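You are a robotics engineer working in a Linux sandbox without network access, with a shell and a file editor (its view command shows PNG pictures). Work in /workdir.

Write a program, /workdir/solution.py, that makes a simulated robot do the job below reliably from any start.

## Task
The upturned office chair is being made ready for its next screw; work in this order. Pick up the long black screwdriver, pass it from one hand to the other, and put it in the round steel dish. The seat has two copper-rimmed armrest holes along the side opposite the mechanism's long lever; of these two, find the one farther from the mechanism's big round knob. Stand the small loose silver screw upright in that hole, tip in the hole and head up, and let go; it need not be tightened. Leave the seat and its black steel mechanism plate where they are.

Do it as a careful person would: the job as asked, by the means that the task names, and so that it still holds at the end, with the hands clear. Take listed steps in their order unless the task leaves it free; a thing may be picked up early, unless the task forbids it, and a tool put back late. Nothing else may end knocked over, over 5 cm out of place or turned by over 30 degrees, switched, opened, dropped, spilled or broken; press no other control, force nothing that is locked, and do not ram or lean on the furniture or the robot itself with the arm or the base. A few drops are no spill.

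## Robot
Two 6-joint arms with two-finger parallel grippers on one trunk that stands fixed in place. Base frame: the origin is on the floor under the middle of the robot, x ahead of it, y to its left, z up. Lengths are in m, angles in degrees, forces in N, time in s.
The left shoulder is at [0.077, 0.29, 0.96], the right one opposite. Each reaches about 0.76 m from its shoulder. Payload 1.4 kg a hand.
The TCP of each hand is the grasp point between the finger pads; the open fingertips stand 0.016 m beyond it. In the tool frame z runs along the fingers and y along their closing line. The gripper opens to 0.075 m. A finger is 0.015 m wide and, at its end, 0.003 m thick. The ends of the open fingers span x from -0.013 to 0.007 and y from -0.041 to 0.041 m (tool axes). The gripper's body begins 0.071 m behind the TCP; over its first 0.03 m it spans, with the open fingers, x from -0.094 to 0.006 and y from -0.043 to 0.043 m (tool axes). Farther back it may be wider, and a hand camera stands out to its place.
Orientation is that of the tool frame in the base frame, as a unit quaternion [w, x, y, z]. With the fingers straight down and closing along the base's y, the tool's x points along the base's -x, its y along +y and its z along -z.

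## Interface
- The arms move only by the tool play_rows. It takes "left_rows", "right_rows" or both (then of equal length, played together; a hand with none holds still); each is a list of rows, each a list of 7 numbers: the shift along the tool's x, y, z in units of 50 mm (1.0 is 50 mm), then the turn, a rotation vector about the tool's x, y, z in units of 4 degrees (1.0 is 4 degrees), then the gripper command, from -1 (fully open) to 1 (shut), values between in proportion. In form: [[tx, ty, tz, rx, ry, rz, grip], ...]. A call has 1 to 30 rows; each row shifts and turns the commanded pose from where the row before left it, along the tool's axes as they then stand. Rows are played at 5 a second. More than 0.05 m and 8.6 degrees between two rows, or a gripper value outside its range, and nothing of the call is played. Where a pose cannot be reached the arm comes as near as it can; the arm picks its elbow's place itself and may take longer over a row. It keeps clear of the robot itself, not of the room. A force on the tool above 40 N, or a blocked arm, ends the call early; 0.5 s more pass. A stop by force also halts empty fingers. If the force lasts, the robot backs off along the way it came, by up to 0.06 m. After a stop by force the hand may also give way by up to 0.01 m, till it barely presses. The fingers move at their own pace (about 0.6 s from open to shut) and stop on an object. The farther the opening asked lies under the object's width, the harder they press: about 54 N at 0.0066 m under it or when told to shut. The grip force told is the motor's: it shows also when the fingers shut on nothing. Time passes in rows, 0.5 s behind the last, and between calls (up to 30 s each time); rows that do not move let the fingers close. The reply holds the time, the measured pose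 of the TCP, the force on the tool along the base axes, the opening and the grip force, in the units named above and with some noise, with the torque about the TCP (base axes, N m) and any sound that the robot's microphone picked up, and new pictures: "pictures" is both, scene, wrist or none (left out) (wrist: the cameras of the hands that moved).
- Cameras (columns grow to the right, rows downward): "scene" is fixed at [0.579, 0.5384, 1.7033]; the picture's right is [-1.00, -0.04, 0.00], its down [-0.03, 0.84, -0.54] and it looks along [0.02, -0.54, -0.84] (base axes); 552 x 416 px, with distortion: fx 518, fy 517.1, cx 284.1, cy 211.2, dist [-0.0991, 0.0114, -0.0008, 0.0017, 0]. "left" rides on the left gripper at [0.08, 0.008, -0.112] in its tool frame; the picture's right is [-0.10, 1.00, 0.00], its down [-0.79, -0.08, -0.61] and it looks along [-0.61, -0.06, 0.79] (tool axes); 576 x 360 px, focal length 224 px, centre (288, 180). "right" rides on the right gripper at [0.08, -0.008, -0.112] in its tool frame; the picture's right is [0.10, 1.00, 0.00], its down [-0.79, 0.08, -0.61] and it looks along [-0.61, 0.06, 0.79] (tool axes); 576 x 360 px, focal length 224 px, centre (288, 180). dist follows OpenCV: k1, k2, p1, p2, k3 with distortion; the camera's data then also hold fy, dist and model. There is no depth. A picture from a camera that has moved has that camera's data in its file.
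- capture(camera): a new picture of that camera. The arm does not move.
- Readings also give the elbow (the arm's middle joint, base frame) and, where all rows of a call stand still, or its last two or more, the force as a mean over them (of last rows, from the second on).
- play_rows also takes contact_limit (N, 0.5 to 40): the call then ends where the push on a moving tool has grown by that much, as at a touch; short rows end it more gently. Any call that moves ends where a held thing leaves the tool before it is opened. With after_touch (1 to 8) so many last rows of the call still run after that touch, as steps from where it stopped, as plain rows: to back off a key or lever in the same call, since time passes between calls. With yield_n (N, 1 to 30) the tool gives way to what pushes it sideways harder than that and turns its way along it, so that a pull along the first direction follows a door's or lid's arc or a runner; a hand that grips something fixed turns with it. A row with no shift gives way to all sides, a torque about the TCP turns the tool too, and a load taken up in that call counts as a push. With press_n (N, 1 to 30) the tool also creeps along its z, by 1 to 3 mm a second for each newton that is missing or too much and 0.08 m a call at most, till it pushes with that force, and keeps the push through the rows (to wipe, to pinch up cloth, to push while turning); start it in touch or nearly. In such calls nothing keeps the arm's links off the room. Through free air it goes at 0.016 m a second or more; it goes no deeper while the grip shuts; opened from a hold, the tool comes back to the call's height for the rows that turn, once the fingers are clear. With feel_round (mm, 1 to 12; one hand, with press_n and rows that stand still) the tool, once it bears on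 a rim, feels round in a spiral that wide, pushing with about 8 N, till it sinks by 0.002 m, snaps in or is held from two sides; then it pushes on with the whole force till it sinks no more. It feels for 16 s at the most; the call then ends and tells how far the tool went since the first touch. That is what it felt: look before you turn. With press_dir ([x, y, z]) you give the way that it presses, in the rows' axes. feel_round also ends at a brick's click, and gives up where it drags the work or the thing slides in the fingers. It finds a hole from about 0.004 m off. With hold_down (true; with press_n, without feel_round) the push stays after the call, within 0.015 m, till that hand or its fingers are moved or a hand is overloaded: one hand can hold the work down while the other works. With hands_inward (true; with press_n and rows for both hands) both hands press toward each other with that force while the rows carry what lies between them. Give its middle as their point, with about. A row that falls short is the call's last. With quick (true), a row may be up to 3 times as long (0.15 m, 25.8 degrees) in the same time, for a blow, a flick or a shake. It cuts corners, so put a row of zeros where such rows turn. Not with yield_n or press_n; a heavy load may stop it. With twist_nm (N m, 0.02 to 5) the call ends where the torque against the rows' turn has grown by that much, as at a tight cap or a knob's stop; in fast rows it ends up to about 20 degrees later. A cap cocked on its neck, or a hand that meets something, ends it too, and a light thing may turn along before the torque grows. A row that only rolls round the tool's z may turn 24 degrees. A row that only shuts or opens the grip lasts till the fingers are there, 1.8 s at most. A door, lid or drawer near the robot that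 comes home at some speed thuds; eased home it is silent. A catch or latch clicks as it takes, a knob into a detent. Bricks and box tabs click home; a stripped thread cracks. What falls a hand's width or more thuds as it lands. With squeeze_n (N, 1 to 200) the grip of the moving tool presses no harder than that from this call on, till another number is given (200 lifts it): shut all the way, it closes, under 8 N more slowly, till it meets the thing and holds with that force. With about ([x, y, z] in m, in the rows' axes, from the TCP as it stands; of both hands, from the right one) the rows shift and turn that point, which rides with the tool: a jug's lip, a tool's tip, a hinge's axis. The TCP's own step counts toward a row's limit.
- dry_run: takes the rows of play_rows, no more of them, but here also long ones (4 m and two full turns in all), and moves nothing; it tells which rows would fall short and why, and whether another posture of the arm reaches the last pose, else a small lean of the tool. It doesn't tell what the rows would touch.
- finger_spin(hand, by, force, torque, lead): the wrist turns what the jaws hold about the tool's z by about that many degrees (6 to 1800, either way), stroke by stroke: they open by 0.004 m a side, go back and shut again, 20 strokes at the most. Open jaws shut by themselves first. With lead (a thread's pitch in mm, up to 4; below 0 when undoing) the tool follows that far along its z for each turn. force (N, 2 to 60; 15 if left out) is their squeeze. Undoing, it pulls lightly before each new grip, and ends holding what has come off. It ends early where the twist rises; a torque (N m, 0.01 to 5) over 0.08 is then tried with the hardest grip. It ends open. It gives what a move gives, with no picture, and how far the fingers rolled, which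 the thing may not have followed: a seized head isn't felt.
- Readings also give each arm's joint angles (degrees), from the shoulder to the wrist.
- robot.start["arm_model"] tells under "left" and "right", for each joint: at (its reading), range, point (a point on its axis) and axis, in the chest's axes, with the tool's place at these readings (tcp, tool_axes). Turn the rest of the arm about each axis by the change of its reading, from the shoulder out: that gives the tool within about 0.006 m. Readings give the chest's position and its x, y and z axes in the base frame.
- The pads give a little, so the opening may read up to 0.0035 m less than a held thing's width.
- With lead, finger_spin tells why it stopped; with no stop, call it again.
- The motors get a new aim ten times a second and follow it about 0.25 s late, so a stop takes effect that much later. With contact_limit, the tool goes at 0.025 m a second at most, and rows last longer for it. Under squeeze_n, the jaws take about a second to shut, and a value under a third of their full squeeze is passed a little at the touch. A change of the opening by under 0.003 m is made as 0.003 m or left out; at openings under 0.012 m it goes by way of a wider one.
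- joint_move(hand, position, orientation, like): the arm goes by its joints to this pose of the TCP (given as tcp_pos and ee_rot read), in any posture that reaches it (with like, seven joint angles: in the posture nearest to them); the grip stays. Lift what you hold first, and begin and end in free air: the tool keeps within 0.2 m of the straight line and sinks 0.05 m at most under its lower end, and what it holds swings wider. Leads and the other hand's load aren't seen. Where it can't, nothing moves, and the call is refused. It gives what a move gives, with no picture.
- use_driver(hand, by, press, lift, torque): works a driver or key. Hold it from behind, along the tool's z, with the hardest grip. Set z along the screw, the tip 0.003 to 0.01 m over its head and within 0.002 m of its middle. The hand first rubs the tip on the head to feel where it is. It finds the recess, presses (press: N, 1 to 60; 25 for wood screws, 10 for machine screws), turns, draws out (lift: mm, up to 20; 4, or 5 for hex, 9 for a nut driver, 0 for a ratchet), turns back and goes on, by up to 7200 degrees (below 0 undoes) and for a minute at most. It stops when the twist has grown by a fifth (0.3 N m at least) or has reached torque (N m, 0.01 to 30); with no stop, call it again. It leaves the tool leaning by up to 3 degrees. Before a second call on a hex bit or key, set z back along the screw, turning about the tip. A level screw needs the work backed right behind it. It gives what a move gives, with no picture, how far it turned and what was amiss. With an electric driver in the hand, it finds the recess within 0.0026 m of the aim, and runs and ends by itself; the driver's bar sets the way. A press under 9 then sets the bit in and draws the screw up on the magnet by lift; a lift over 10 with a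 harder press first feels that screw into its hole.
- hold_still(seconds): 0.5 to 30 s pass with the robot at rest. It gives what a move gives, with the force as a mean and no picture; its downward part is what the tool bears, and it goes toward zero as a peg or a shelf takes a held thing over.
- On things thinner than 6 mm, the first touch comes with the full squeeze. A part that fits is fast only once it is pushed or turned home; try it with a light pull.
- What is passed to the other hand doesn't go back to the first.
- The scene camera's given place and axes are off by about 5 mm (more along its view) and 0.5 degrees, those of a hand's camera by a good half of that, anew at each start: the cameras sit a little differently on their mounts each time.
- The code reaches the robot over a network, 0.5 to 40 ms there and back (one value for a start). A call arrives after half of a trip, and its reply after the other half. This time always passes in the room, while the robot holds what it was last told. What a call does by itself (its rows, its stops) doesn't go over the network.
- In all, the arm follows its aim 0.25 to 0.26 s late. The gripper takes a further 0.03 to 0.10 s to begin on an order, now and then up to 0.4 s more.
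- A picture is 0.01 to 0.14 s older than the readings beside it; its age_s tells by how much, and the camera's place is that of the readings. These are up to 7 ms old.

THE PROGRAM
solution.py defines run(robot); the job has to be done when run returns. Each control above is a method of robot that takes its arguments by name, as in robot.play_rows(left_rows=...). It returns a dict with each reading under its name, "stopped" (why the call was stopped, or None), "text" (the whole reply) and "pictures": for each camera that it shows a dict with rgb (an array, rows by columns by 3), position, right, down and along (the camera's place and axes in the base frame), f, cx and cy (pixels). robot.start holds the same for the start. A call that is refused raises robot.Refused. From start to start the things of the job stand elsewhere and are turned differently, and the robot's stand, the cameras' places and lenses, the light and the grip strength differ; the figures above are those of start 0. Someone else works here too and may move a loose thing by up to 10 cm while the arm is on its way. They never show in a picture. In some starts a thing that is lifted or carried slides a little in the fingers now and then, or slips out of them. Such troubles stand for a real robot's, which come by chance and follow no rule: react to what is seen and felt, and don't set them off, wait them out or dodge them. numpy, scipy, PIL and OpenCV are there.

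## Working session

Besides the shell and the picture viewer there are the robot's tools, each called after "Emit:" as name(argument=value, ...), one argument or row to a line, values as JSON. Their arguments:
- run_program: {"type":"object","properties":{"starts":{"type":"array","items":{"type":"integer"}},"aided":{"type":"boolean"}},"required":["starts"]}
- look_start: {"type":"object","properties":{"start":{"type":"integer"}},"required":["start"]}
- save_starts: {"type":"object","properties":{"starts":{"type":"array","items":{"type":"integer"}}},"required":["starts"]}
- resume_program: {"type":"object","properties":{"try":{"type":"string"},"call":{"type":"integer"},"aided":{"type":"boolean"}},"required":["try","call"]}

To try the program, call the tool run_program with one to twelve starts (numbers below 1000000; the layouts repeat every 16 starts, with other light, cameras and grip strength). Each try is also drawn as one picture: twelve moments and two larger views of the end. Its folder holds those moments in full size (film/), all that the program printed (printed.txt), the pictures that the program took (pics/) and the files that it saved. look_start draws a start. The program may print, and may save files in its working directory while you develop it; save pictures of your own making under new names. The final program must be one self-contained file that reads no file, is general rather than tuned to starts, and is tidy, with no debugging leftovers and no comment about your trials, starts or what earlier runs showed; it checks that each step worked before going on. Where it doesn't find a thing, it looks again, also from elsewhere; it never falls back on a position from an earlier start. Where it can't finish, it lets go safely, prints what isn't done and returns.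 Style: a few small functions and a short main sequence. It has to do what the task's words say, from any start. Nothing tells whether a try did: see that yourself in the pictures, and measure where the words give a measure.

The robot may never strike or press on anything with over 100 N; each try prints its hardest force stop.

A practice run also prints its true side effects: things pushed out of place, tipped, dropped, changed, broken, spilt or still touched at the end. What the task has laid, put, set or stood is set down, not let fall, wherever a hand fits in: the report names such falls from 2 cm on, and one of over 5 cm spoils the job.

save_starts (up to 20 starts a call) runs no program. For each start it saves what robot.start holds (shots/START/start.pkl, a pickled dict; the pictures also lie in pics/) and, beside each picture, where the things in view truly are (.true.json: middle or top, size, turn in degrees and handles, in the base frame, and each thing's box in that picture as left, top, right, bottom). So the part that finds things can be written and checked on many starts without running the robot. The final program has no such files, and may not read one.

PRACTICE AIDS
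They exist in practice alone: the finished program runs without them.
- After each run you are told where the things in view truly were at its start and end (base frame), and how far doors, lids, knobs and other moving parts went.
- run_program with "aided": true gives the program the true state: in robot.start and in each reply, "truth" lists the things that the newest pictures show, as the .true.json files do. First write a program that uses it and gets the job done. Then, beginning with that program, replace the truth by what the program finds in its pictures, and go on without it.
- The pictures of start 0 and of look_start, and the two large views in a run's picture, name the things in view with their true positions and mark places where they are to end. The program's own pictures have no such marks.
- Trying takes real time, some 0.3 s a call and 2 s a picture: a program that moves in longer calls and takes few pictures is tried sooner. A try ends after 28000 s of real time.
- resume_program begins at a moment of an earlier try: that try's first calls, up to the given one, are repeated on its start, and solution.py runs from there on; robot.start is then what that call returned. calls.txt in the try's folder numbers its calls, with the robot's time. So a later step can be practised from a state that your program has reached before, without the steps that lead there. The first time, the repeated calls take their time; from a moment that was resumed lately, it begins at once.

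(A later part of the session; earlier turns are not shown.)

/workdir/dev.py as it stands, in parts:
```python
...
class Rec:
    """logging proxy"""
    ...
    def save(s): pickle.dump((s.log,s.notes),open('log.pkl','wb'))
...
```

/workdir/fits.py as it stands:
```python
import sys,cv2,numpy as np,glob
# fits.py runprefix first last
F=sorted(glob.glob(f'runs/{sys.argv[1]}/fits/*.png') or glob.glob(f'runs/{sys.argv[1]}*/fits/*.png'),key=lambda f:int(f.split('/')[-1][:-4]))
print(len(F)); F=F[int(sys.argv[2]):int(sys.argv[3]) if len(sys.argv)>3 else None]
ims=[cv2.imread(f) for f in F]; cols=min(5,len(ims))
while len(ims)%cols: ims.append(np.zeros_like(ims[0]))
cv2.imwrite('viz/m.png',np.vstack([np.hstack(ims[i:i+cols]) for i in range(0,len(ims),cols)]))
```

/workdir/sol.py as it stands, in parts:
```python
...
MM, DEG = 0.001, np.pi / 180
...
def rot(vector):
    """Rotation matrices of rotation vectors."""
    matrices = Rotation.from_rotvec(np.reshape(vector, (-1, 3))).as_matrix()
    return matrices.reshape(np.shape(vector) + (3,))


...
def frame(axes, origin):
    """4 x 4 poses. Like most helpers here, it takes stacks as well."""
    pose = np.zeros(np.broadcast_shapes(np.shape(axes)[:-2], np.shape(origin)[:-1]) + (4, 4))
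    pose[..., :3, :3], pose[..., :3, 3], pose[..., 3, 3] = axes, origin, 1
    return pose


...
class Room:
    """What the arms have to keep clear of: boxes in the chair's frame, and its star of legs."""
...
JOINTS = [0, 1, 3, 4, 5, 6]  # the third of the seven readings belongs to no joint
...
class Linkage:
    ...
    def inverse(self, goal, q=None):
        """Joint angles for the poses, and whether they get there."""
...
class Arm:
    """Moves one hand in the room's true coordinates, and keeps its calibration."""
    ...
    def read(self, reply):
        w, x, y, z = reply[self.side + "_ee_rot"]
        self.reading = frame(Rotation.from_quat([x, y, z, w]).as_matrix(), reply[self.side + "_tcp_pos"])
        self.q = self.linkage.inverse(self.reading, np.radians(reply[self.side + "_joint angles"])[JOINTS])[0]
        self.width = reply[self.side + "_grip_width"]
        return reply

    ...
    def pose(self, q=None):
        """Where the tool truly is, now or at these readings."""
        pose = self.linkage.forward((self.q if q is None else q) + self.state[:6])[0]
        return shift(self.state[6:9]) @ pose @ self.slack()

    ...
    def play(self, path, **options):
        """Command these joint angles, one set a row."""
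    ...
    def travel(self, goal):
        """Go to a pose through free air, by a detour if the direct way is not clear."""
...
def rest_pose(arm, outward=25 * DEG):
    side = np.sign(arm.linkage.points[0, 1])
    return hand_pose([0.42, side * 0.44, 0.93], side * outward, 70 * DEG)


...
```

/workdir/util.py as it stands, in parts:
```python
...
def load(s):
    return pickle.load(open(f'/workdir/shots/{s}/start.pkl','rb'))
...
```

View /workdir/runs/013_start1/film.png

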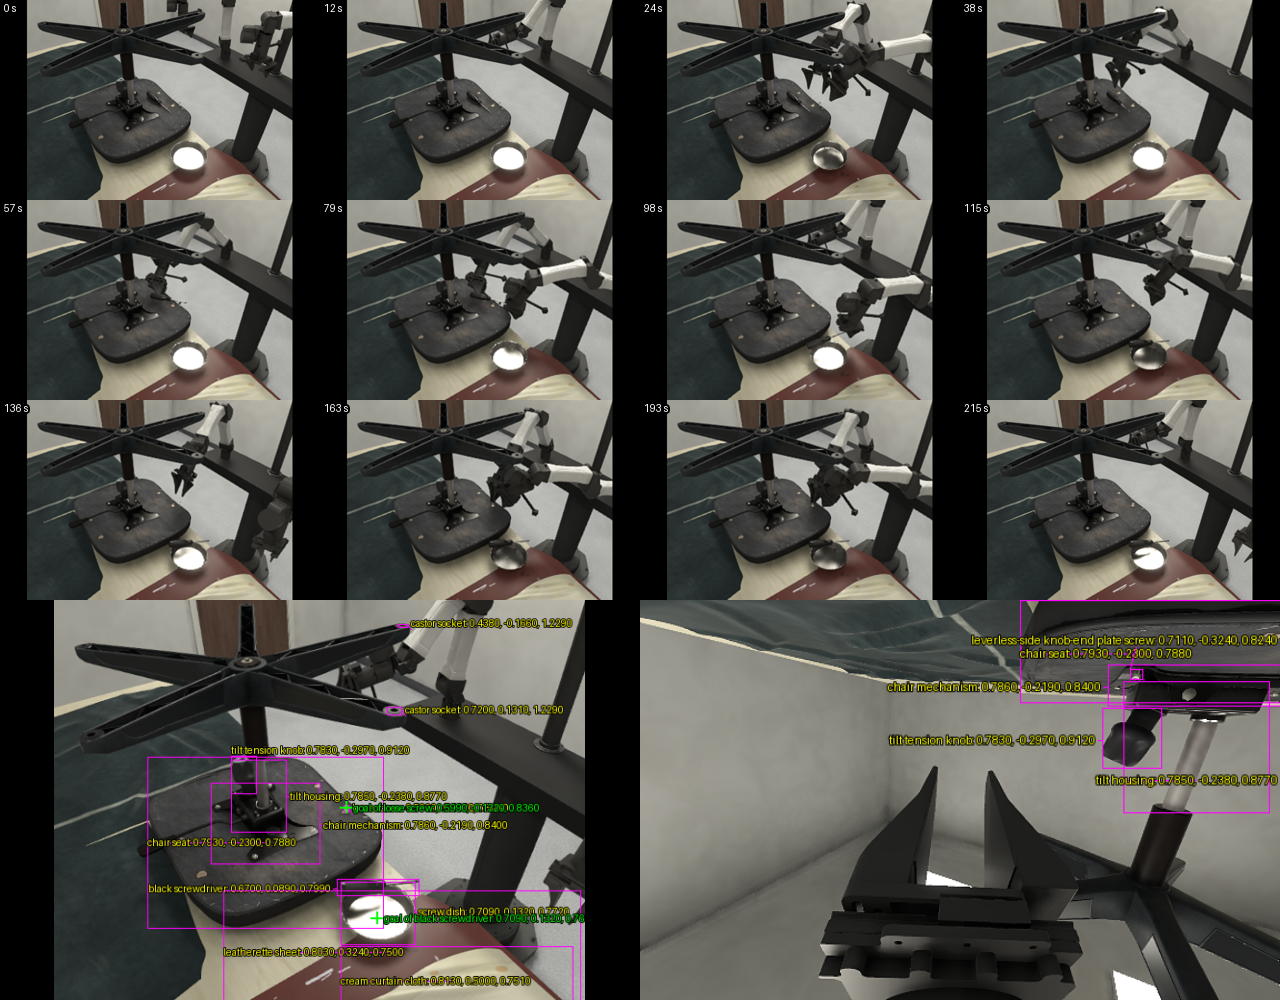

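```bash
cd /workdir && cat > lg.py <<'E'
import sys,pickle,glob,numpy as np
np.set_printoptions(precision=1,suppress=True,linewidth=220)
log,_=pickle.load(open(glob.glob(f'runs/{sys.argv[1]}/log.pkl')[0],'rb'))
for i in range(int(sys.argv[2]),int(sys.argv[3])+1):
    n,k,o=log[i]
    h=[s for s in('left','right') if s+'_rows' in k] or ([k['hand']] if 'hand' in k else [])
    if not h: print(i,n); continue
    h=h[0]; R=np.array(k.get(h+'_rows',[[0]*7]))
    print(i,h[0],len(R),'d',R[:,:3].sum(0)*50,'p',np.array(o[h+'_tcp_pos'])*1000,'q',np.array(o[h+'_joint angles'])[[0,1,3,4,5,6]],'F',np.array(o[h+'_ft_force']),'w %.1f'%(o[h+'_grip_width']*1000),'t',o['t'],o['stopped'] or '')
    if len(sys.argv)>4: print(o['text'][:int(sys.argv[4])])
E
python3 lg.py 013_start1 33 70; python3 lg.py 013_start1 40 40 900
```

```text
33 r 1 d [-0.  0.  0.] p [ 640.2 -182.4  881.5] q [ -1.   48.4  93.4 -24.8  56.2  71.9] F [-0.1  1.5 -2.4] w 33.0 t 61.0 
34 l 25 d [-115.8 -496.2  211. ] p [551.  -49.5 930. ] q [32.2 44.2 66.  21.7 75.8 -8.5] F [-5.5  4.2 -0.8] w 36.0 t 67.0 
35 l 1 d [-0.  0.  0.] p [551.  -49.6 930. ] q [32.2 44.2 66.  21.7 75.8 -8.5] F [-5.5  3.6 -0.4] w 36.0 t 67.7 
36 l 4 d [-1.9  0.9 39.9] p [571.8 -74.5 905.7] q [33.  58.1 44.6 32.3 75.3 -9.5] F [-6.9  4.6 -1.3] w 36.0 t 69.1 
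37 l 3 d [0.9 0.  1.8] p [571.6 -74.5 904.2] q [33.  58.3 44.6 32.2 75.3 -9.5] F [-6.5  3.8 -1.1] w 36.0 t 70.3 
38 l 1 d [-0. -0.  0.] p [571.6 -74.5 904.2] q [33.  58.3 44.6 32.2 75.3 -9.5] F [-6.4  4.2 -0.7] w 36.0 t 71.0 
39 l 4 d [35.4  2.  32.5] p [569.6 -75.9 858.7] q [ 33.   74.3  20.   48.4  73.9 -11.8] F [ 2.2 -1.3  1.1] w 36.0 t 72.4 
40 l 4 d [-33.1   4.6 -14.1] p [582.3 -82.5 881.3] q [ 32.9  73.2  19.4  45.5  73.8 -11.9] F [ 0.6 -0.6 -0.1] w 36.0 t 73.7 
41 l 6 d [91.1 -7.  40.4] p [561.6 -70.8 838.2] q [ 32.9  77.2  17.6  51.3  73.3 -12.3] F [-1.8  0.9  6.7] w 36.0 t 75.5 
42 l 6 d [-68.8   3.  -50. ] p [559.6 -66.9 849. ] q [ 32.7  61.8  47.8  31.3  73.2 -12.2] F [-4.1  2.3 -3.2] w 36.0 t 77.2 
43 l 8 d [115.3 -10.4  50. ] p [516.4 -39.8 784.3] q [ 32.7  81.   18.2  62.   72.9 -12.3] F [-4.3  2.6  2.7] w 36.0 t 79.3 
44 l 8 d [-122.6    9.7  -55.1] p [558.6 -68.4 861.4] q [ 32.7  81.5   3.5  60.3  72.8 -11.7] F [ 7.8 -4.1  4.5] w 36.0 t 81.5 
45 l 4 d [0. 0. 0.] p [558.7 -66.2 839.4] q [ 32.7  81.8   7.4  57.9  73.3 -11.9] F [ 21.5 -10.4   6.6] w 2.1 t 83.0 
46 l 4 d [0. 0. 0.] p [558.9 -66.3 839.6] q [ 32.7  81.8   7.4  57.8  73.3 -11.9] F [ 21.7 -11.2   6. ] w 2.1 t 84.3 
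47 r 4 d [-0.  0.  0.] p [ 641.8 -183.7  885.5] q [ -1.1  48.3  92.9 -24.5  55.9  71.4] F [ 0.4 -0.2 -2. ] w 60.0 t 85.9 
48 r 5 d [  0.7   1.9 -59.9] p [ 602.3 -213.2  918.6] q [ -4.9  37.1 104.  -23.   52.8  69.5] F [ 3.1  0.2 -2.1] w 60.0 t 87.4 
49 r 19 d [ -77.2 -188.8 -189.3] p [ 427.1 -440.8  934.9] q [-18.9  -6.2 150.6 -34.3  94.5  -1. ] F [ 3.  -0.2 -1.5] w 60.0 t 92.2 
50 capture
51 l 21 d [116.9 202.7 -59.9] p [582.9 127.6 824.8] q [16.7 80.7  8.3 74.5 84.6 -1.6] F [23.5 -7.2  6.6] w 2.1 t 97.7 
52 l 1 d [-0. -0.  0.] p [582.9 127.6 824.8] q [16.7 80.7  8.3 74.5 84.6 -1.6] F [24.6 -6.1  6.6] w 2.1 t 98.4 
53 l 5 d [37.2  6.2 37.6] p [582.9 127.7 824.8] q [16.7 80.7  8.3 74.4 84.6 -1.6] F [23.3 -6.9  5.9] w 2.1 t 100.0 
54 l 3 d [10.2 -1.9  1.8] p [582.9 127.7 824.7] q [16.7 80.7  8.3 74.4 84.6 -1.6] F [24.8 -7.7  5.6] w 2.1 t 101.2 
55 l 3 d [-0. -0.  0.] p [582.9 127.7 824.7] q [16.7 80.7  8.3 74.4 84.6 -1.6] F [23.9 -6.3  7.3] w 2.1 t 102.3 
56 l 3 d [0. 0. 0.] p [582.9 127.7 824.7] q [16.7 80.7  8.3 74.4 84.6 -1.6] F [23.6 -6.3  6.2] w 2.1 t 103.4 
57 l 3 d [ 7.5  0.4 12.9] p [582.9 127.8 824.7] q [16.7 80.7  8.3 74.4 84.6 -1.6] F [24.2 -7.2  6.5] w 2.1 t 104.5 
58 l 3 d [-0.  0. -0.] p [582.9 127.8 824.6] q [16.7 80.7  8.3 74.4 84.6 -1.6] F [22.8 -6.5  6.8] w 2.1 t 105.7 
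59 l 3 d [-0. -0.  0.] p [583.  127.8 824.6] q [16.7 80.7  8.3 74.4 84.6 -1.6] F [25.3 -8.5  6.2] w 2.1 t 106.8 
60 l 1 d [ 0. -0. -0.] p [583.  127.8 824.6] q [16.7 80.7  8.3 74.4 84.6 -1.6] F [23.7 -7.3  6.4] w 2.1 t 107.5 
61 l 4 d [ 0. -0. -0.] p [583.  127.9 824.5] q [16.7 80.7  8.3 74.4 84.6 -1.6] F [22.6 -6.6  6.5] w 30.0 t 109.1 
62 l 7 d [ -49.5  -26.7 -100.3] p [541.4 155.2 812. ] q [15.3 82.1  8.3 84.9 84.9 -2.7] F [21.4 -5.7  2.7] w 30.0 t 111.0 
63 l 1 d [0. 0. 0.] p [541.5 155.2 812. ] q [15.3 82.1  8.3 84.9 84.9 -2.7] F [21.3 -5.4  1.3] w 30.0 t 111.8 
64 l 11 d [-122.6 -178.5  -26.3] p [555.2 -37.1 892.3] q [34.  75.2  7.1 66.  89.   0. ] F [ 18.5 -12.2   5.5] w 30.0 t 114.9 
65 l 1 d [ 0. -0. -0.] p [555.2 -37.2 892.3] q [34.  75.2  7.1 66.  89.   0. ] F [ 18.3 -12.4   5.7] w 30.0 t 115.7 
66 r 18 d [-106.2  324.4  154.1] p [ 592.9 -139.   928.3] q [ 15.4  35.6  77.9  22.8  82.  -12.3] F [-5.6 -3.7 -0.6] w 59.7 t 120.1 
67 r 1 d [ 0.  0. -0.] p [ 592.9 -138.9  928.3] q [ 15.4  35.6  77.9  22.8  82.  -12.3] F [-5.9 -3.1 -1.2] w 59.7 t 120.8 
68 capture
69 l 25 d [ 124.2  518.  -181.7] p [576.4 364.9 935.5] q [-5.1 67.  10.1 85.1 98.   5.5] F [6.1 0.8 5.8] w 30.0 t 127.3 stopped in row 25 (left hand): the arm was blocked; the commanded pose is now the measured one
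70 r 17 d [ 120.6 -307.3 -168.9] p [ 425.7 -439.2  938. ] q [-18.5  -7.1 151.4 -35.1  95.3  -1. ] F [ 5.3 -0.4 -1.2] w 60.0 t 131.5 
40 l 4 d [-33.1   4.6 -14.1] p [582.3 -82.5 881.3] q [ 32.9  73.2  19.4  45.5  73.8 -11.9] F [ 0.6 -0.6 -0.1] w 36.0 t 73.7 
t: 73.7
left_tcp_pos: [0.5823, -0.0825, 0.8813]
left_ee_rot: [0.325, 0.399, 0.835, -0.193]
left_ft_force: [0.6, -0.6, -0.1]
left_ft_torque: [-0.02, 0.0, 0.04]
left_grip_width: 0.036
left_grasp_force: 0.0
left_joint angles: [32.9, 73.2, 0.0, 19.4, 45.5, 73.8, -11.9]
left_elbow: [0.2891, 0.152, 1.0371]
right_tcp_pos: [0.641, -0.1826, 0.8834]
right_ee_rot: [0.264, 0.362, 0.746, 0.493]
right_ft_force: [-0.5, 0.6, -3.4]
right_ft_torque: [-0.04, -0.02, -0.04]
right_grip_width: 0.033
right_grasp_force: 59.0
right_joint angles: [-1.0, 48.4, 0.0, 93.2, -24.8, 56.2, 71.9]
right_elbow: [0.2769, -0.304, 1.135]
left joints allow a turn about the tool's z of: [100.0, -10.0]
chest position: [-0.0001, -0.0001, 0.96]
chest axes: [[1.0, 0.0, 0.0], [0.0, 1.0, 0.0], [0.0, 0.0, 1.0]]
```

```bash
cd /workdir && python3 - <<'E'
import pickle,numpy as np
np.set_printoptions(precision=3,suppress=True,linewidth=200)
s=pickle.load(open('shots/0/start.pkl','rb'))
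m=s['arm_model']['left']
for k,v in m.items(): print(k,np.array(v).tolist())
E
python3 lg.py 013_start5 5 12;  python3 lg.py 013_start0 64 97; python3 fits.py 013_start0 12
```

```text
at [30.26, 14.73, 0.0, 80.95, 84.29, 90.26, 30.18]
range [[-148.0, 173.0], [-88.0, 118.0], [0.0, 0.0], [2.0, 175.0], [-88.0, 88.0], [2.0, 178.0], [-118.0, 118.0]]
point [[0.06, 0.3, -0.0409], [0.0773, 0.2899, 0.0], [0.0773, 0.2899, 0.0], [0.1352, 0.2561, 0.2553], [0.3509, 0.1302, 0.2908], [0.3851, 0.1103, 0.2168], [0.3511, 0.1304, 0.1815]]
axis [[0.0, 0.0, -1.0], [0.504, 0.8637, 0.0], [0.0, 0.0, 0.0], [0.504, 0.8637, 0.0], [0.504, 0.8637, 0.0], [0.8637, -0.504, 0.0006], [-0.0028, -0.0037, 1.0]]
slides [False, False, False, False, False, False, False]
tcp [0.3074, 0.1309, 0.0504]
tool_axes [[-1.0, 0.0014, -0.0028], [0.0014, 1.0, 0.0037], [0.0028, 0.0037, -1.0]]
5 capture
6 l 25 d [-138.7 -475.4  236.3] p [615.5 -14.3 930.1] q [27.7 55.6 45.  31.6 80.7 -8.4] F [-7.5  3.7  0.1] w 75.0 t 17.0 
7 l 1 d [ 0.  0. -0.] p [615.5 -14.3 930.1] q [27.7 55.6 45.  31.6 80.7 -8.4] F [-6.8  4.  -1.2] w 75.0 t 17.8 
8 r 20 d [-113.3  357.7  197.1] p [ 629.7 -107.7  920.9] q [17.1 48.3 57.7 31.  82.  -8.5] F [-4.  -1.2 -0.5] w 75.0 t 22.7 
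9 r 1 d [ 0.  0. -0.] p [ 629.6 -107.7  920.9] q [17.1 48.3 57.7 31.  82.  -8.6] F [-5.5 -1.  -1.4] w 75.0 t 23.4 
10 capture
11 l 23 d [ 126.8  441.9 -245.7] p [432.7 417.  938. ] q [-13.5  -6.9 151.8 -36.  100.8   6.2] F [ 3.1  0.2 -0.2] w 75.0 t 29.0 
12 capture
64 r 21 d [  81.2 -384.5 -221. ] p [ 420.  -440.7  949.5] q [-21.  -10.2 152.9 -35.8  92.1   4.4] F [ 3.2 -0.8  0. ] w 60.0 t 119.0 
65 r 26 d [-18.5 498.3 276. ] p [661.3  23.4 913. ] q [28.6 65.9 33.3 26.4 93.5  7.7] F [-11.1  -6.1  -1.4] w 35.0 t 125.0 
66 r 1 d [-0. -0.  0.] p [662.   23.9 915.9] q [28.6 65.9 32.9 26.3 93.5  7.7] F [-11.3  -5.8  -0.8] w 35.0 t 125.7 
67 r 4 d [23.2 -0.6 25. ] p [667.8  28.2 885.6] q [28.7 69.7 32.2 23.4 93.5  7.8] F [-2.5 -1.1  1.8] w 35.0 t 127.1 
68 r 3 d [ 3.4 -0.4  2.6] p [667.3  28.1 878. ] q [28.8 70.1 32.9 22.7 93.5  7.8] F [1.9 1.3 2.6] w 35.0 t 128.2 
69 r 1 d [ 0. -0.  0.] p [667.3  28.1 877.9] q [28.8 70.1 32.9 22.7 93.5  7.8] F [1.  0.7 1.4] w 35.0 t 128.9 
70 r 3 d [ 9.5 -0.9  6.7] p [665.3  27.1 854.2] q [28.7 71.  35.6 20.1 93.5  7.8] F [6.9 3.  1.3] w 35.0 t 130.1 
71 r 3 d [-5.9  0.4 -2.3] p [667.5  27.7 865.9] q [28.7 70.5 34.8 20.5 93.5  7.8] F [-4.4 -2.6 -0.4] w 35.0 t 131.2 
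72 r 3 d [1.6 0.  1. ] p [668.2  28.7 868. ] q [28.7 70.5 34.4 20.7 93.5  7.8] F [-8.5 -4.6 -0.3] w 35.0 t 132.4 
73 r 3 d [ 3.2 -0.6  1.2] p [666.9  26.  854.5] q [28.6 71.2 35.5 19.8 93.5  7.7] F [11.6  6.4  0.8] w 35.0 t 133.5 
74 r 3 d [-5.2  1.5 -2.8] p [669.3  28.8 871.7] q [28.7 70.4 34.1 20.7 93.5  7.8] F [-6.5 -3.6  0.3] w 35.0 t 134.6 
75 r 3 d [ 5.7 -0.5  2. ] p [666.7  28.1 854.5] q [28.8 70.9 36.3 18.9 93.5  7.8] F [9.4 4.7 0.3] w 35.0 t 135.8 
76 r 3 d [-5.1  0.1 -3.3] p [665.7  27.3 858.2] q [28.7 70.4 36.2 19.7 93.5  7.8] F [-4.1 -2.1 -1.6] w 35.0 t 136.9 
77 r 3 d [-3.5  0.2 -1. ] p [668.5  28.2 874.1] q [28.7 70.2 33.8 21.3 93.5  7.7] F [-7.8 -5.1 -0.2] w 35.0 t 138.0 
78 r 1 d [ 0. -0.  0.] p [668.6  28.2 874.1] q [28.7 70.2 33.8 21.3 93.5  7.7] F [-8.8 -4.5 -0.2] w 35.0 t 138.7 
79 r 3 d [ 7.4 -0.9  3.7] p [666.9  27.8 854.6] q [28.7 71.1 35.8 19.4 93.5  7.8] F [11.8  5.7  0.6] w 35.0 t 139.9 
80 r 3 d [-4.6 -0.1 -3.3] p [665.2  26.3 855.8] q [28.7 70.7 36.  20.  93.5  7.8] F [-10.2  -6.5  -1. ] w 35.0 t 141.0 
81 r 3 d [-4.8  0.4 -1.5] p [670.1  29.8 881.5] q [28.7 70.2 32.6 21.9 93.5  7.8] F [-14.5  -8.7   0.3] w 35.0 t 142.1 
82 r 3 d [14.5 -2.2  6.3] p [666.6  26.1 851. ] q [28.6 70.3 38.2 17.4 93.5  7.7] F [13.8  7.3  0.8] w 35.0 t 143.2 
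83 r 3 d [-7.4  1.1 -4.6] p [665.7  26.5 860.3] q [28.7 69.6 37.6 18.8 93.5  7.7] F [-1.6 -1.1 -2. ] w 35.0 t 144.3 
84 r 3 d [-2.   0.2 -0.1] p [669.3  28.5 877.6] q [28.7 69.2 35.3 20.  93.5  7.7] F [-8.5 -5.   0.3] w 35.0 t 145.4 
85 r 3 d [10.7 -1.2  4.9] p [666.5  28.  853.6] q [28.8 70.  38.7 16.8 93.6  7.8] F [2.1 1.5 0.6] w 35.0 t 146.6 
86 r 3 d [-5.3 -0.3 -3.8] p [666.8  26.3 854.1] q [28.6 69.7 39.  16.9 93.5  7.7] F [-0.9 -1.2 -1.9] w 35.0 t 147.7 
87 r 4 d [0. 0. 0.] p [663.9  25.1 856.2] q [28.7 69.6 38.  19.1 93.5  7.6] F [-0.3  0.6 -0.7] w 12.3 t 150.6 
88 r 4 d [0. 0. 0.] p [664.2  25.3 858.2] q [28.7 69.5 38.  19.  93.5  7.5] F [-5.7 -2.8 -0.1] w 11.5 t 151.9 
89 r 4 d [-24.    2.  -17.8] p [665.   24.7 902.6] q [28.6 67.6 32.4 25.3 93.4  7.6] F [-14.3  -7.9   0. ] w 11.5 t 153.3 
90 r 8 d [ 76.3 -65.3 -73.8] p [592.5 -71.6 863.6] q [22.7 40.2 91.7 -5.2 89.3  4.1] F [ 6.6  2.9 -0.9] w 11.5 t 155.4 
91 r 1 d [-0. -0.  0.] p [592.8 -71.4 864.4] q [22.7 40.2 91.5 -5.2 89.3  4.1] F [ 5.9  2.3 -0.7] w 11.5 t 156.1 
92 r 3 d [ 8.2 -3.4 -1.7] p [583.9 -77.4 852.5] q [22.5 39.8 94.8 -7.  89.4  4. ] F [ 4.6  2.  -2.2] w 11.5 t 157.2 
93 r 3 d [-3.3 -1.  -0.3] p [584.3 -78.2 852.3] q [22.4 39.8 94.8 -7.  89.4  3.9] F [ 0.1  0.2 -2.4] w 11.5 t 158.4 
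94 r 3 d [-3.4 -0.4 -0.5] p [587.4 -77.4 857.3] q [22.4 39.7 93.9 -6.5 89.4  3.9] F [-1.5  0.7 -2. ] w 11.5 t 159.5 
95 l 24 d [-134.4 -427.   284.5] p [571.5 -30.1 897.1] q [ 26.3  48.1  69.4  13.8  59.7 -23.1] F [-6.8  3.4 -0.4] w 29.7 t 165.1 
96 l 1 d [ 0.  0. -0.] p [571.5 -30.1 897.2] q [ 26.3  48.1  69.4  13.8  59.7 -23.1] F [-6.1  3.8  0. ] w 29.7 t 165.9 
97 r 1 d [ 0.  0. -0.] p [588.  -77.5 858.2] q [22.4 39.7 93.8 -6.5 89.4  3.9] F [-0.4  0.3 -1.7] w 11.5 t 166.6 
24
```

View /workdir/viz/m.png

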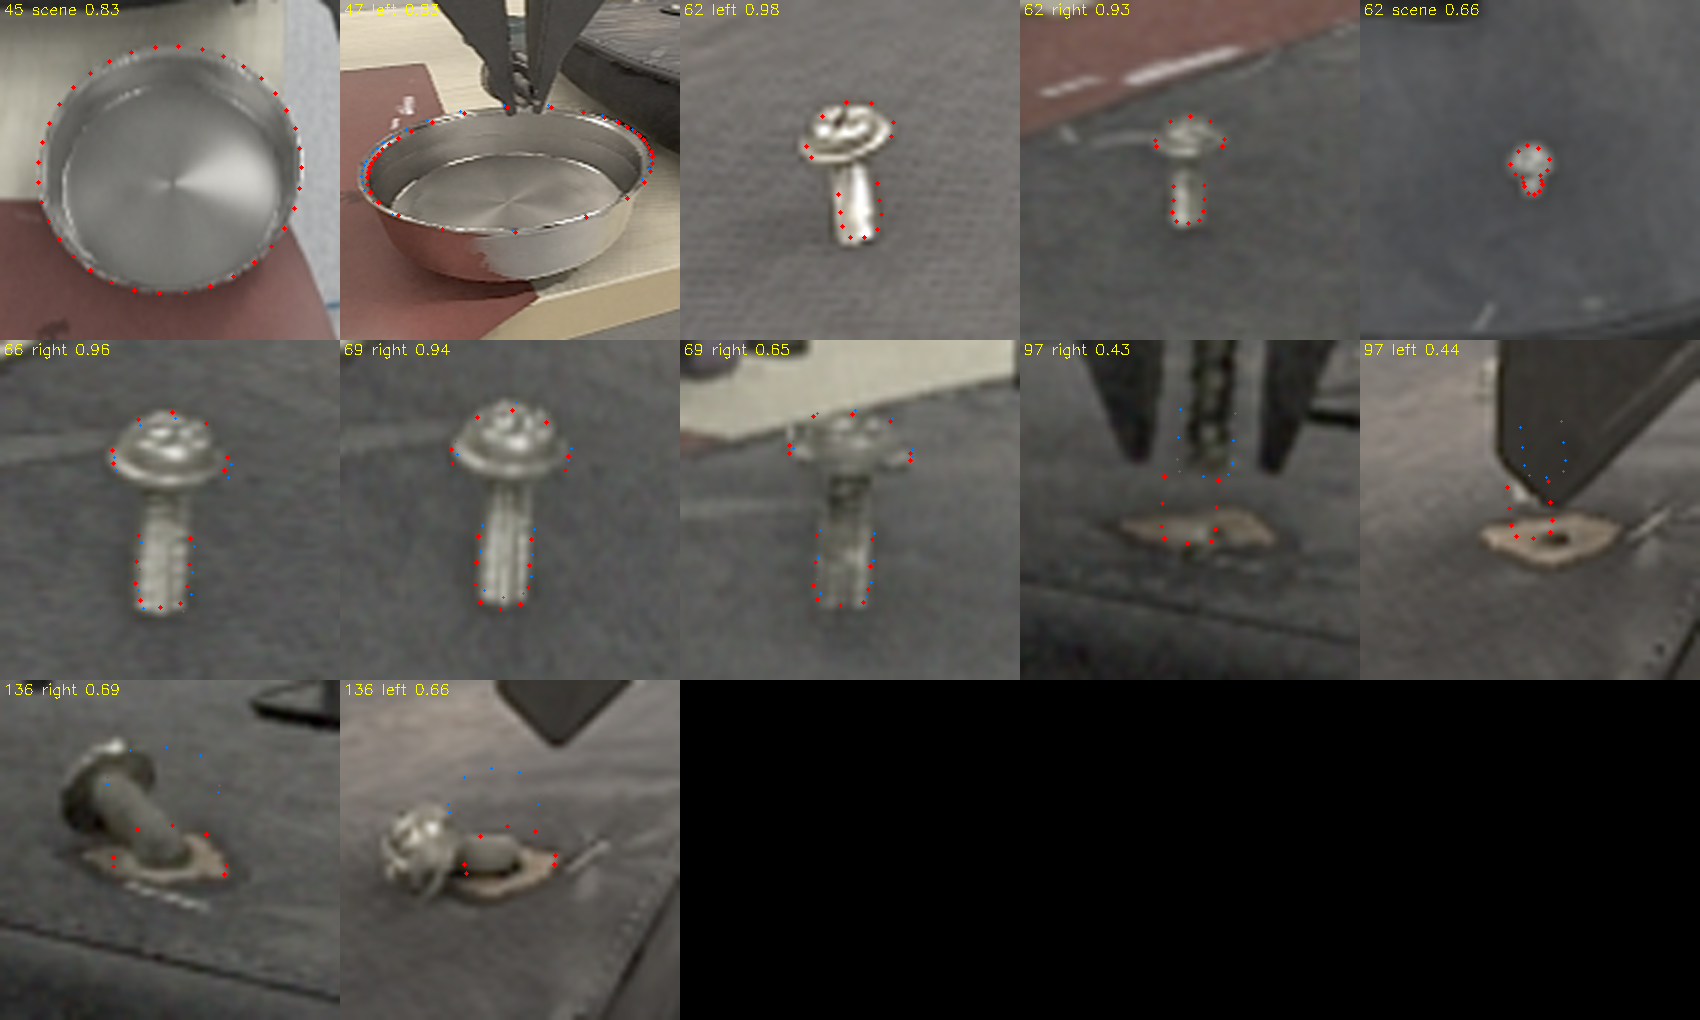

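```bash
cd /workdir && cat > jt.py <<'E'
import sys,pickle,glob,numpy as np
from sol import *
np.set_printoptions(precision=2,suppress=True,linewidth=220)
def series(run):
    log,_=pickle.load(open(f'{run}/log.pkl','rb')); st=log[0][2]; out={}
    for h in ('left','right'):
        class r: start=st
        a=Arm(r,h,None); a.linkage.low[2]=2*DEG; aim=a.reading; aq=a.q; rows=[]
        for i,(n,k,o) in enumerate(log[1:],1):
            if h+'_ee_rot' not in o: continue
            q0=a.q; a.read(o)
            if h+'_rows' in k:
                for r_ in k[h+'_rows']: aim=aim@frame(rot(np.array(r_[3:6])*4*DEG),np.array(r_[:3])*0.05)
                if o['stopped']: aim=a.reading
                aq0=aq; aq=a.linkage.inverse(aim,a.q)[0]
                rows.append(dict(i=i,q0=q0,q=a.q,aim=aq,aim0=aq0,n=len(k[h+'_rows']),raw=np.radians(o[h+'_joint angles'])[JOINTS],w=a.width))
        out[h]=rows
    return out
if __name__=='__main__':
    S=series('runs/'+sys.argv[1])[sys.argv[2]]
    for r in S:
        if int(sys.argv[3])<=r['i']<=int(sys.argv[4]): print(r['i'],r['n'],'daim',(r['aim']-r['aim0'])/DEG,'dq',(r['q']-r['q0'])/DEG,'lag',(r['aim']-r['q'])/DEG)
E
python3 jt.py 013_start0 right 65 131
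```

```text
65 26 daim [  49.79   78.28 -122.52   64.38    1.32    2.73] dq [  49.59   76.29 -119.96   62.33    1.43    3.36] lag [ 0.23  1.61 -2.18  1.32  0.21 -0.4 ]
66 1 daim [-0. -0.  0. -0. -0. -0.] dq [ 0.01 -0.2   0.02 -0.25 -0.01 -0.04] lag [ 0.22  1.81 -2.2   1.57  0.22 -0.36]
67 4 daim [ 0.15  3.01  1.8  -5.    0.42  0.17] dq [ 0.09  3.79 -0.64 -3.05  0.04  0.07] lag [ 0.28  1.03  0.24 -0.38  0.6  -0.25]
68 3 daim [-0.02  0.04  0.89 -0.94 -0.01 -0.01] dq [ 0.01  0.47  0.51 -0.54 -0.03 -0.04] lag [ 0.26  0.6   0.63 -0.78  0.62 -0.22]
69 1 daim [ 0.  0. -0.  0.  0.  0.] dq [ 0.   -0.    0.02 -0.02  0.    0.  ] lag [ 0.26  0.6   0.6  -0.76  0.62 -0.22]
70 3 daim [-0.04  0.2   2.21 -2.35 -0.13 -0.1 ] dq [ 0.02  0.93  2.81 -2.66  0.04 -0.  ] lag [ 0.2  -0.13  0.   -0.45  0.45 -0.31]
71 3 daim [-0.02  0.9  -3.2   2.29 -0.02 -0.01] dq [-0.04 -0.64 -0.74  0.42  0.01 -0.04] lag [ 0.22  1.42 -2.45  1.42  0.42 -0.29]
72 3 daim [ 0.01 -0.08  0.58 -0.5   0.01  0.01] dq [ 0.04  0.23 -0.78  0.33 -0.    0.03] lag [ 0.19  1.12 -1.09  0.59  0.44 -0.31]
73 3 daim [-0.02 -0.55  1.84 -1.3  -0.02 -0.01] dq [-0.15  0.48  1.49 -1.05 -0.02 -0.04] lag [ 0.32  0.09 -0.75  0.34  0.44 -0.29]
74 3 daim [ 0.1   0.53 -2.42  1.9   0.07  0.06] dq [ 0.11 -0.7  -1.61  0.94  0.02  0.07] lag [ 0.3   1.32 -1.56  1.29  0.49 -0.29]
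75 3 daim [ 0.01 -1.    3.32 -2.32  0.01  0.01] dq [ 0.04  0.42  2.46 -1.96 -0.07 -0.08] lag [ 0.27 -0.1  -0.7   0.94  0.57 -0.21]
76 3 daim [-0.03  0.03 -1.43  1.4  -0.03 -0.02] dq [-0.01 -0.28 -0.5   1.11  0.04  0.02] lag [ 0.25  0.21 -1.64  1.23  0.5  -0.26]
77 3 daim [-0.02  0.78 -2.33  1.55 -0.02 -0.01] dq [-0.06 -0.31 -2.34  1.64 -0.05  0.09] lag [ 0.29  1.3  -1.63  1.13  0.54 -0.36]
78 1 daim [ 0.  0. -0.  0.  0.  0.] dq [-0.    0.06 -0.11  0.05 -0.   -0.  ] lag [ 0.29  1.24 -1.52  1.08  0.54 -0.36]
79 3 daim [-0.03 -0.74  3.33 -2.55 -0.04  0.09] dq [ 0.07  0.83  2.21 -2.2   0.14 -0.03] lag [ 0.19 -0.34 -0.4   0.73  0.37 -0.24]
80 3 daim [-0.05 -0.11 -1.07  1.18 -0.04 -0.03] dq [-0.06 -0.41  0.19  0.75 -0.12 -0.07] lag [ 0.21 -0.04 -1.65  1.16  0.44 -0.2 ]
81 3 daim [-0.01  1.11 -3.29  2.18 -0.01 -0.01] dq [ 0.09 -0.55 -3.3   1.72  0.12  0.02] lag [ 0.11  1.62 -1.63  1.62  0.31 -0.23]
82 3 daim [-0.07 -1.91  7.32 -5.42 -0.06 -0.05] dq [-0.15  0.34  5.23 -4.07 -0.08 -0.04] lag [ 0.18 -0.63  0.45  0.27  0.33 -0.24]
83 3 daim [ 0.05  0.15 -2.28  2.14  0.04  0.03] dq [ 0.08 -0.66 -0.81  1.47  0.06  0.05] lag [ 0.15  0.18 -1.02  0.93  0.3  -0.25]
84 3 daim [-0.01  0.65 -1.68  1.03 -0.01 -0.01] dq [-0.04 -0.59 -1.73  0.77 -0.17 -0.01] lag [ 0.17  1.42 -0.97  1.19  0.47 -0.25]
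85 3 daim [-0.01 -0.97  4.55 -3.59 -0.01 -0.01] dq [ 0.12  0.53  3.83 -3.52  0.17 -0.  ] lag [ 0.05 -0.08 -0.25  1.13  0.28 -0.25]
86 3 daim [-0.07 -0.25 -0.98  1.22 -0.06 -0.05] dq [-0.14  0.08 -0.45  0.64 -0.02  0.03] lag [ 0.12 -0.41 -0.77  1.71  0.25 -0.33]
87 4 daim [ 0.  0. -0.  0.  0.  0.] dq [ 0.04 -0.2  -0.75  1.95 -0.02 -0.21] lag [ 0.08 -0.21 -0.03 -0.24  0.27 -0.12]
88 4 daim [ 0.  0. -0.  0.  0.  0.] dq [-0.02 -0.16 -0.02 -0.   -0.09 -0.  ] lag [ 0.1  -0.05 -0.01 -0.24  0.36 -0.12]
89 4 daim [-0.09  0.52 -8.03  7.81 -0.35  0.12] dq [-0.09 -1.7  -6.    6.61 -0.05  0.06] lag [ 0.09  2.16 -2.04  0.97  0.05 -0.06]
90 8 daim [ -5.86 -30.7   63.01 -32.8   -4.12  -3.86] dq [ -5.85 -27.52  59.67 -30.82  -4.09  -3.5 ] lag [ 0.09 -1.01  1.3  -1.01  0.02 -0.42]
91 1 daim [-0.  0. -0.  0. -0. -0.] dq [ 0.01 -0.03 -0.12  0.1  -0.   -0.01] lag [ 0.08 -0.98  1.42 -1.1   0.02 -0.41]
92 3 daim [-0.3  -0.55  2.42 -1.79 -0.01  0.06] dq [-0.19 -0.48  3.3  -1.95  0.04 -0.13] lag [-0.03 -1.05  0.54 -0.95 -0.02 -0.22]
93 3 daim [-0.15  0.   -0.74  0.74 -0.12 -0.1 ] dq [-0.11  0.03 -0.01 -0.02 -0.09 -0.07] lag [-0.07 -1.08 -0.2  -0.19 -0.05 -0.25]
94 3 daim [-0.08 -0.01 -0.75  0.76 -0.06 -0.05] dq [-0.02 -0.06 -0.95  0.64  0.1   0.04] lag [-0.13 -1.03  0.   -0.07 -0.21 -0.34]
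97 1 daim [-0.  0. -0.  0. -0.  0.] dq [-0.01 -0.02  0.01  0.01 -0.01 -0.01] lag [-0.05 -0.99  0.03  0.02 -0.01 -0.21]
98 3 daim [-0.13 -0.87  1.36 -0.48 -0.13 -0.09] dq [-0.   -0.81  0.76  0.08  0.1  -0.05] lag [-0.18 -1.05  0.63 -0.54 -0.24 -0.25]
99 3 daim [-0.1  -0.3   0.82 -0.53 -0.07 -0.06] dq [-0.2  -0.4   0.97 -0.29 -0.1  -0.13] lag [-0.08 -0.94  0.49 -0.78 -0.21 -0.18]
100 3 daim [ 0.06  0.05 -0.1   0.05  0.04  0.04] dq [ 0.07 -0.04 -0.02  0.07  0.2   0.09] lag [-0.08 -0.85  0.41 -0.8  -0.37 -0.24]
101 3 daim [ 0.05  0.08 -0.1   0.01  0.04  0.03] dq [ 0.01  0.02 -0.04  0.02  0.01  0.  ] lag [-0.04 -0.79  0.36 -0.81 -0.34 -0.21]
102 3 daim [ 0.04  0.16  0.1  -0.27  0.03  0.02] dq [-0.03  0.    0.03 -0.16 -0.1   0.02] lag [ 0.03 -0.63  0.43 -0.91 -0.21 -0.21]
103 3 daim [ 0.03  0.17  0.1  -0.27  0.03  0.02] dq [ 0.05  0.03  0.08 -0.36  0.08 -0.01] lag [ 0.01 -0.49  0.45 -0.82 -0.26 -0.18]
104 3 daim [ 0.02  0.17  0.1  -0.27  0.01  0.01] dq [ 0.05  0.02  0.03 -0.3   0.08 -0.01] lag [-0.02 -0.34  0.52 -0.79 -0.32 -0.15]
105 3 daim [ 0.01  0.17  0.1  -0.27  0.    0.  ] dq [-0.07  0.04  0.27 -0.31 -0.05 -0.04] lag [ 0.05 -0.22  0.35 -0.74 -0.26 -0.11]
106 3 daim [ 0.04  0.17  0.09 -0.26  0.03  0.02] dq [ 0.07 -0.01  0.17 -0.17  0.06  0.04] lag [ 0.02 -0.04  0.27 -0.84 -0.29 -0.13]
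107 3 daim [ 0.    0.17  0.09 -0.26  0.    0.  ] dq [-0.07  0.01  0.06 -0.24 -0.14 -0.02] lag [ 0.09  0.12  0.3  -0.86 -0.15 -0.11]
108 3 daim [ 0.02  0.17  0.09 -0.26  0.01  0.01] dq [ 0.08  0.01 -0.05 -0.06  0.09  0.04] lag [ 0.02  0.28  0.45 -1.07 -0.23 -0.14]
109 3 daim [-0.02  0.17  0.09 -0.26 -0.01 -0.01] dq [-0.03 -0.03  0.3  -0.69 -0.07 -0.03] lag [ 0.04  0.48  0.24 -0.63 -0.17 -0.11]
110 3 daim [-0.01  0.17  0.09 -0.26 -0.01 -0.01] dq [ 0.    0.04  0.24 -0.25  0.1  -0.05] lag [ 0.03  0.62  0.09 -0.65 -0.28 -0.07]
111 3 daim [ 0.01  0.18  0.08 -0.26  0.01  0.01] dq [-0.    0.05  0.05 -0.12 -0.1   0.05] lag [ 0.04  0.75  0.13 -0.79 -0.17 -0.11]
112 3 daim [-0.01  0.18  0.08 -0.26 -0.01 -0.01] dq [ 0.03  0.09  0.02 -0.21  0.05  0.01] lag [ 0.    0.83  0.19 -0.84 -0.22 -0.13]
113 3 daim [-0.02  0.18  0.08 -0.26 -0.02 -0.01] dq [-0.04  0.01  0.13 -0.29 -0.02 -0.05] lag [ 0.02  1.    0.14 -0.81 -0.22 -0.09]
114 3 daim [ 0.    0.18  0.08 -0.26  0.    0.  ] dq [-0.02  0.15 -0.08 -0.07 -0.02 -0.01] lag [ 0.05  1.03  0.3  -1.   -0.2  -0.07]
115 3 daim [ 0.01  0.18  0.08 -0.26  0.01  0.01] dq [-0.04  0.    0.19 -0.3   0.04  0.06] lag [ 0.1   1.21  0.18 -0.96 -0.23 -0.13]
116 4 daim [-0.12 -3.03 -1.73  4.76 -0.09 -0.07] dq [-0.06 -1.   -0.62  3.81 -0.18 -0.08] lag [ 0.05 -0.82 -0.93  0.   -0.14 -0.13]
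117 3 daim [ 0.14  0.6  -1.11  0.5   0.11  0.09] dq [ 0.09 -0.01 -1.41  0.11  0.11  0.07] lag [ 0.1  -0.21 -0.63  0.39 -0.15 -0.11]
118 3 daim [ 0.08  0.27  1.09 -1.37  0.06  0.05] dq [ 0.07  0.05  0.21 -0.26  0.   -0.06] lag [ 0.11  0.01  0.26 -0.72 -0.08  0.01]
119 3 daim [ 0.03  0.26  0.91 -1.17  0.03  0.02] dq [ 0.04  0.1   1.04 -1.13  0.03  0.02] lag [ 0.11  0.18  0.13 -0.75 -0.09  0.01]
120 3 daim [ 0.    0.2   0.18 -0.38  0.    0.  ] dq [-0.07 -0.01  0.18 -0.34 -0.14 -0.02] lag [ 0.18  0.38  0.12 -0.78  0.05  0.03]
121 3 daim [ 0.03  0.17  0.2  -0.37  0.02  0.02] dq [ 0.1   0.04  0.13 -0.28  0.1   0.05] lag [ 0.1   0.51  0.2  -0.88 -0.03 -0.  ]
122 3 daim [-0.03  0.12  0.2  -0.32 -0.03 -0.02] dq [-0.08 -0.02  0.38 -0.47  0.01  0.04] lag [ 0.15  0.64  0.02 -0.73 -0.07 -0.07]
123 3 daim [ 0.02  0.17  0.09 -0.26  0.02  0.02] dq [ 0.01  0.02  0.26 -0.43  0.02 -0.02] lag [ 0.16  0.79 -0.15 -0.56 -0.08 -0.04]
124 3 daim [ 0.02  0.18  0.09 -0.26  0.02  0.01] dq [ 0.11  0.1  -0.22  0.12  0.04 -0.04] lag [ 0.07  0.86  0.15 -0.94 -0.1   0.01]
125 3 daim [-0.04  0.18  0.09 -0.26 -0.03 -0.02] dq [-0.04  0.05  0.12 -0.35 -0.11  0.  ] lag [ 0.07  0.99  0.11 -0.85 -0.01 -0.01]
126 3 daim [-0.04  0.18  0.08 -0.26 -0.03 -0.02] dq [-0.09  0.12  0.02 -0.24 -0.05 -0.07] lag [ 0.13  1.04  0.18 -0.87  0.01  0.03]
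127 3 daim [ 0.01  0.18  0.08 -0.26  0.01  0.01] dq [ 0.03  0.31  0.1  -0.32  0.05  0.13] lag [ 0.11  0.91  0.15 -0.81 -0.03 -0.09]
128 3 daim [-0.    0.18  0.08 -0.26 -0.   -0.  ] dq [ 0.02  0.08  0.04 -0.31  0.01 -0.11] lag [ 0.09  1.02  0.19 -0.76 -0.04  0.02]
129 3 daim [-0.01  0.18  0.08 -0.26 -0.   -0.  ] dq [-0.01  0.24  0.09 -0.23 -0.03  0.  ] lag [ 0.09  0.96  0.18 -0.79 -0.02  0.01]
130 3 daim [-0.    0.18  0.07 -0.26 -0.    0.  ] dq [ 0.04  0.05  0.18 -0.24  0.08  0.12] lag [ 0.05  1.09  0.07 -0.8  -0.1  -0.11]
131 3 daim [ 0.    0.18  0.07 -0.26  0.    0.  ] dq [-0.04  0.06  0.29 -0.34 -0.09 -0.13] lag [ 0.1   1.21 -0.14 -0.72 -0.01  0.01]
```

```bash
cd /workdir && cat > solution.py <<'E'
import sys; sys.path.insert(0,'/workdir')
import dev
from sol import *
def run(robot):
    robot=dev.Rec(robot)
    try: main(robot)
    finally: robot.save()
def main(robot):
    room=Room(robot)
    L,R=Arm(robot,'left',room),Arm(robot,'right',room); L.other,R.other=R,L
    L.travel(rest_pose(L))
    a=R
    raw=lambda:np.array(robot.last['right_joint angles'])[[1,3,4]]
    for q in ([28.7,66,35,20,93,8],[22,34,92,-5,89,4]):
        q=np.radians(q); a.travel(a.pose(q)); a.play([a.aim_q]*3); q=a.aim_q; r0=raw(); print('at',q/DEG,r0)
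        for j in (1,2,3):
            for rows in (1,6):
                out=[]
                for s in [1]*4+[-1]*8+[1]*4:
                    n=a.aim_q+np.eye(6)[j]*s*0.6*DEG
                    a.play(list(np.linspace(a.aim_q,n,rows+1)[1:])+[n])
                    out.append('%.1f:%s'%((a.aim_q-q)[j]/DEG,','.join('%.1f'%x for x in raw()-r0)))
                print(j,rows,' '.join(out))
E

```

```text
(no output)
```

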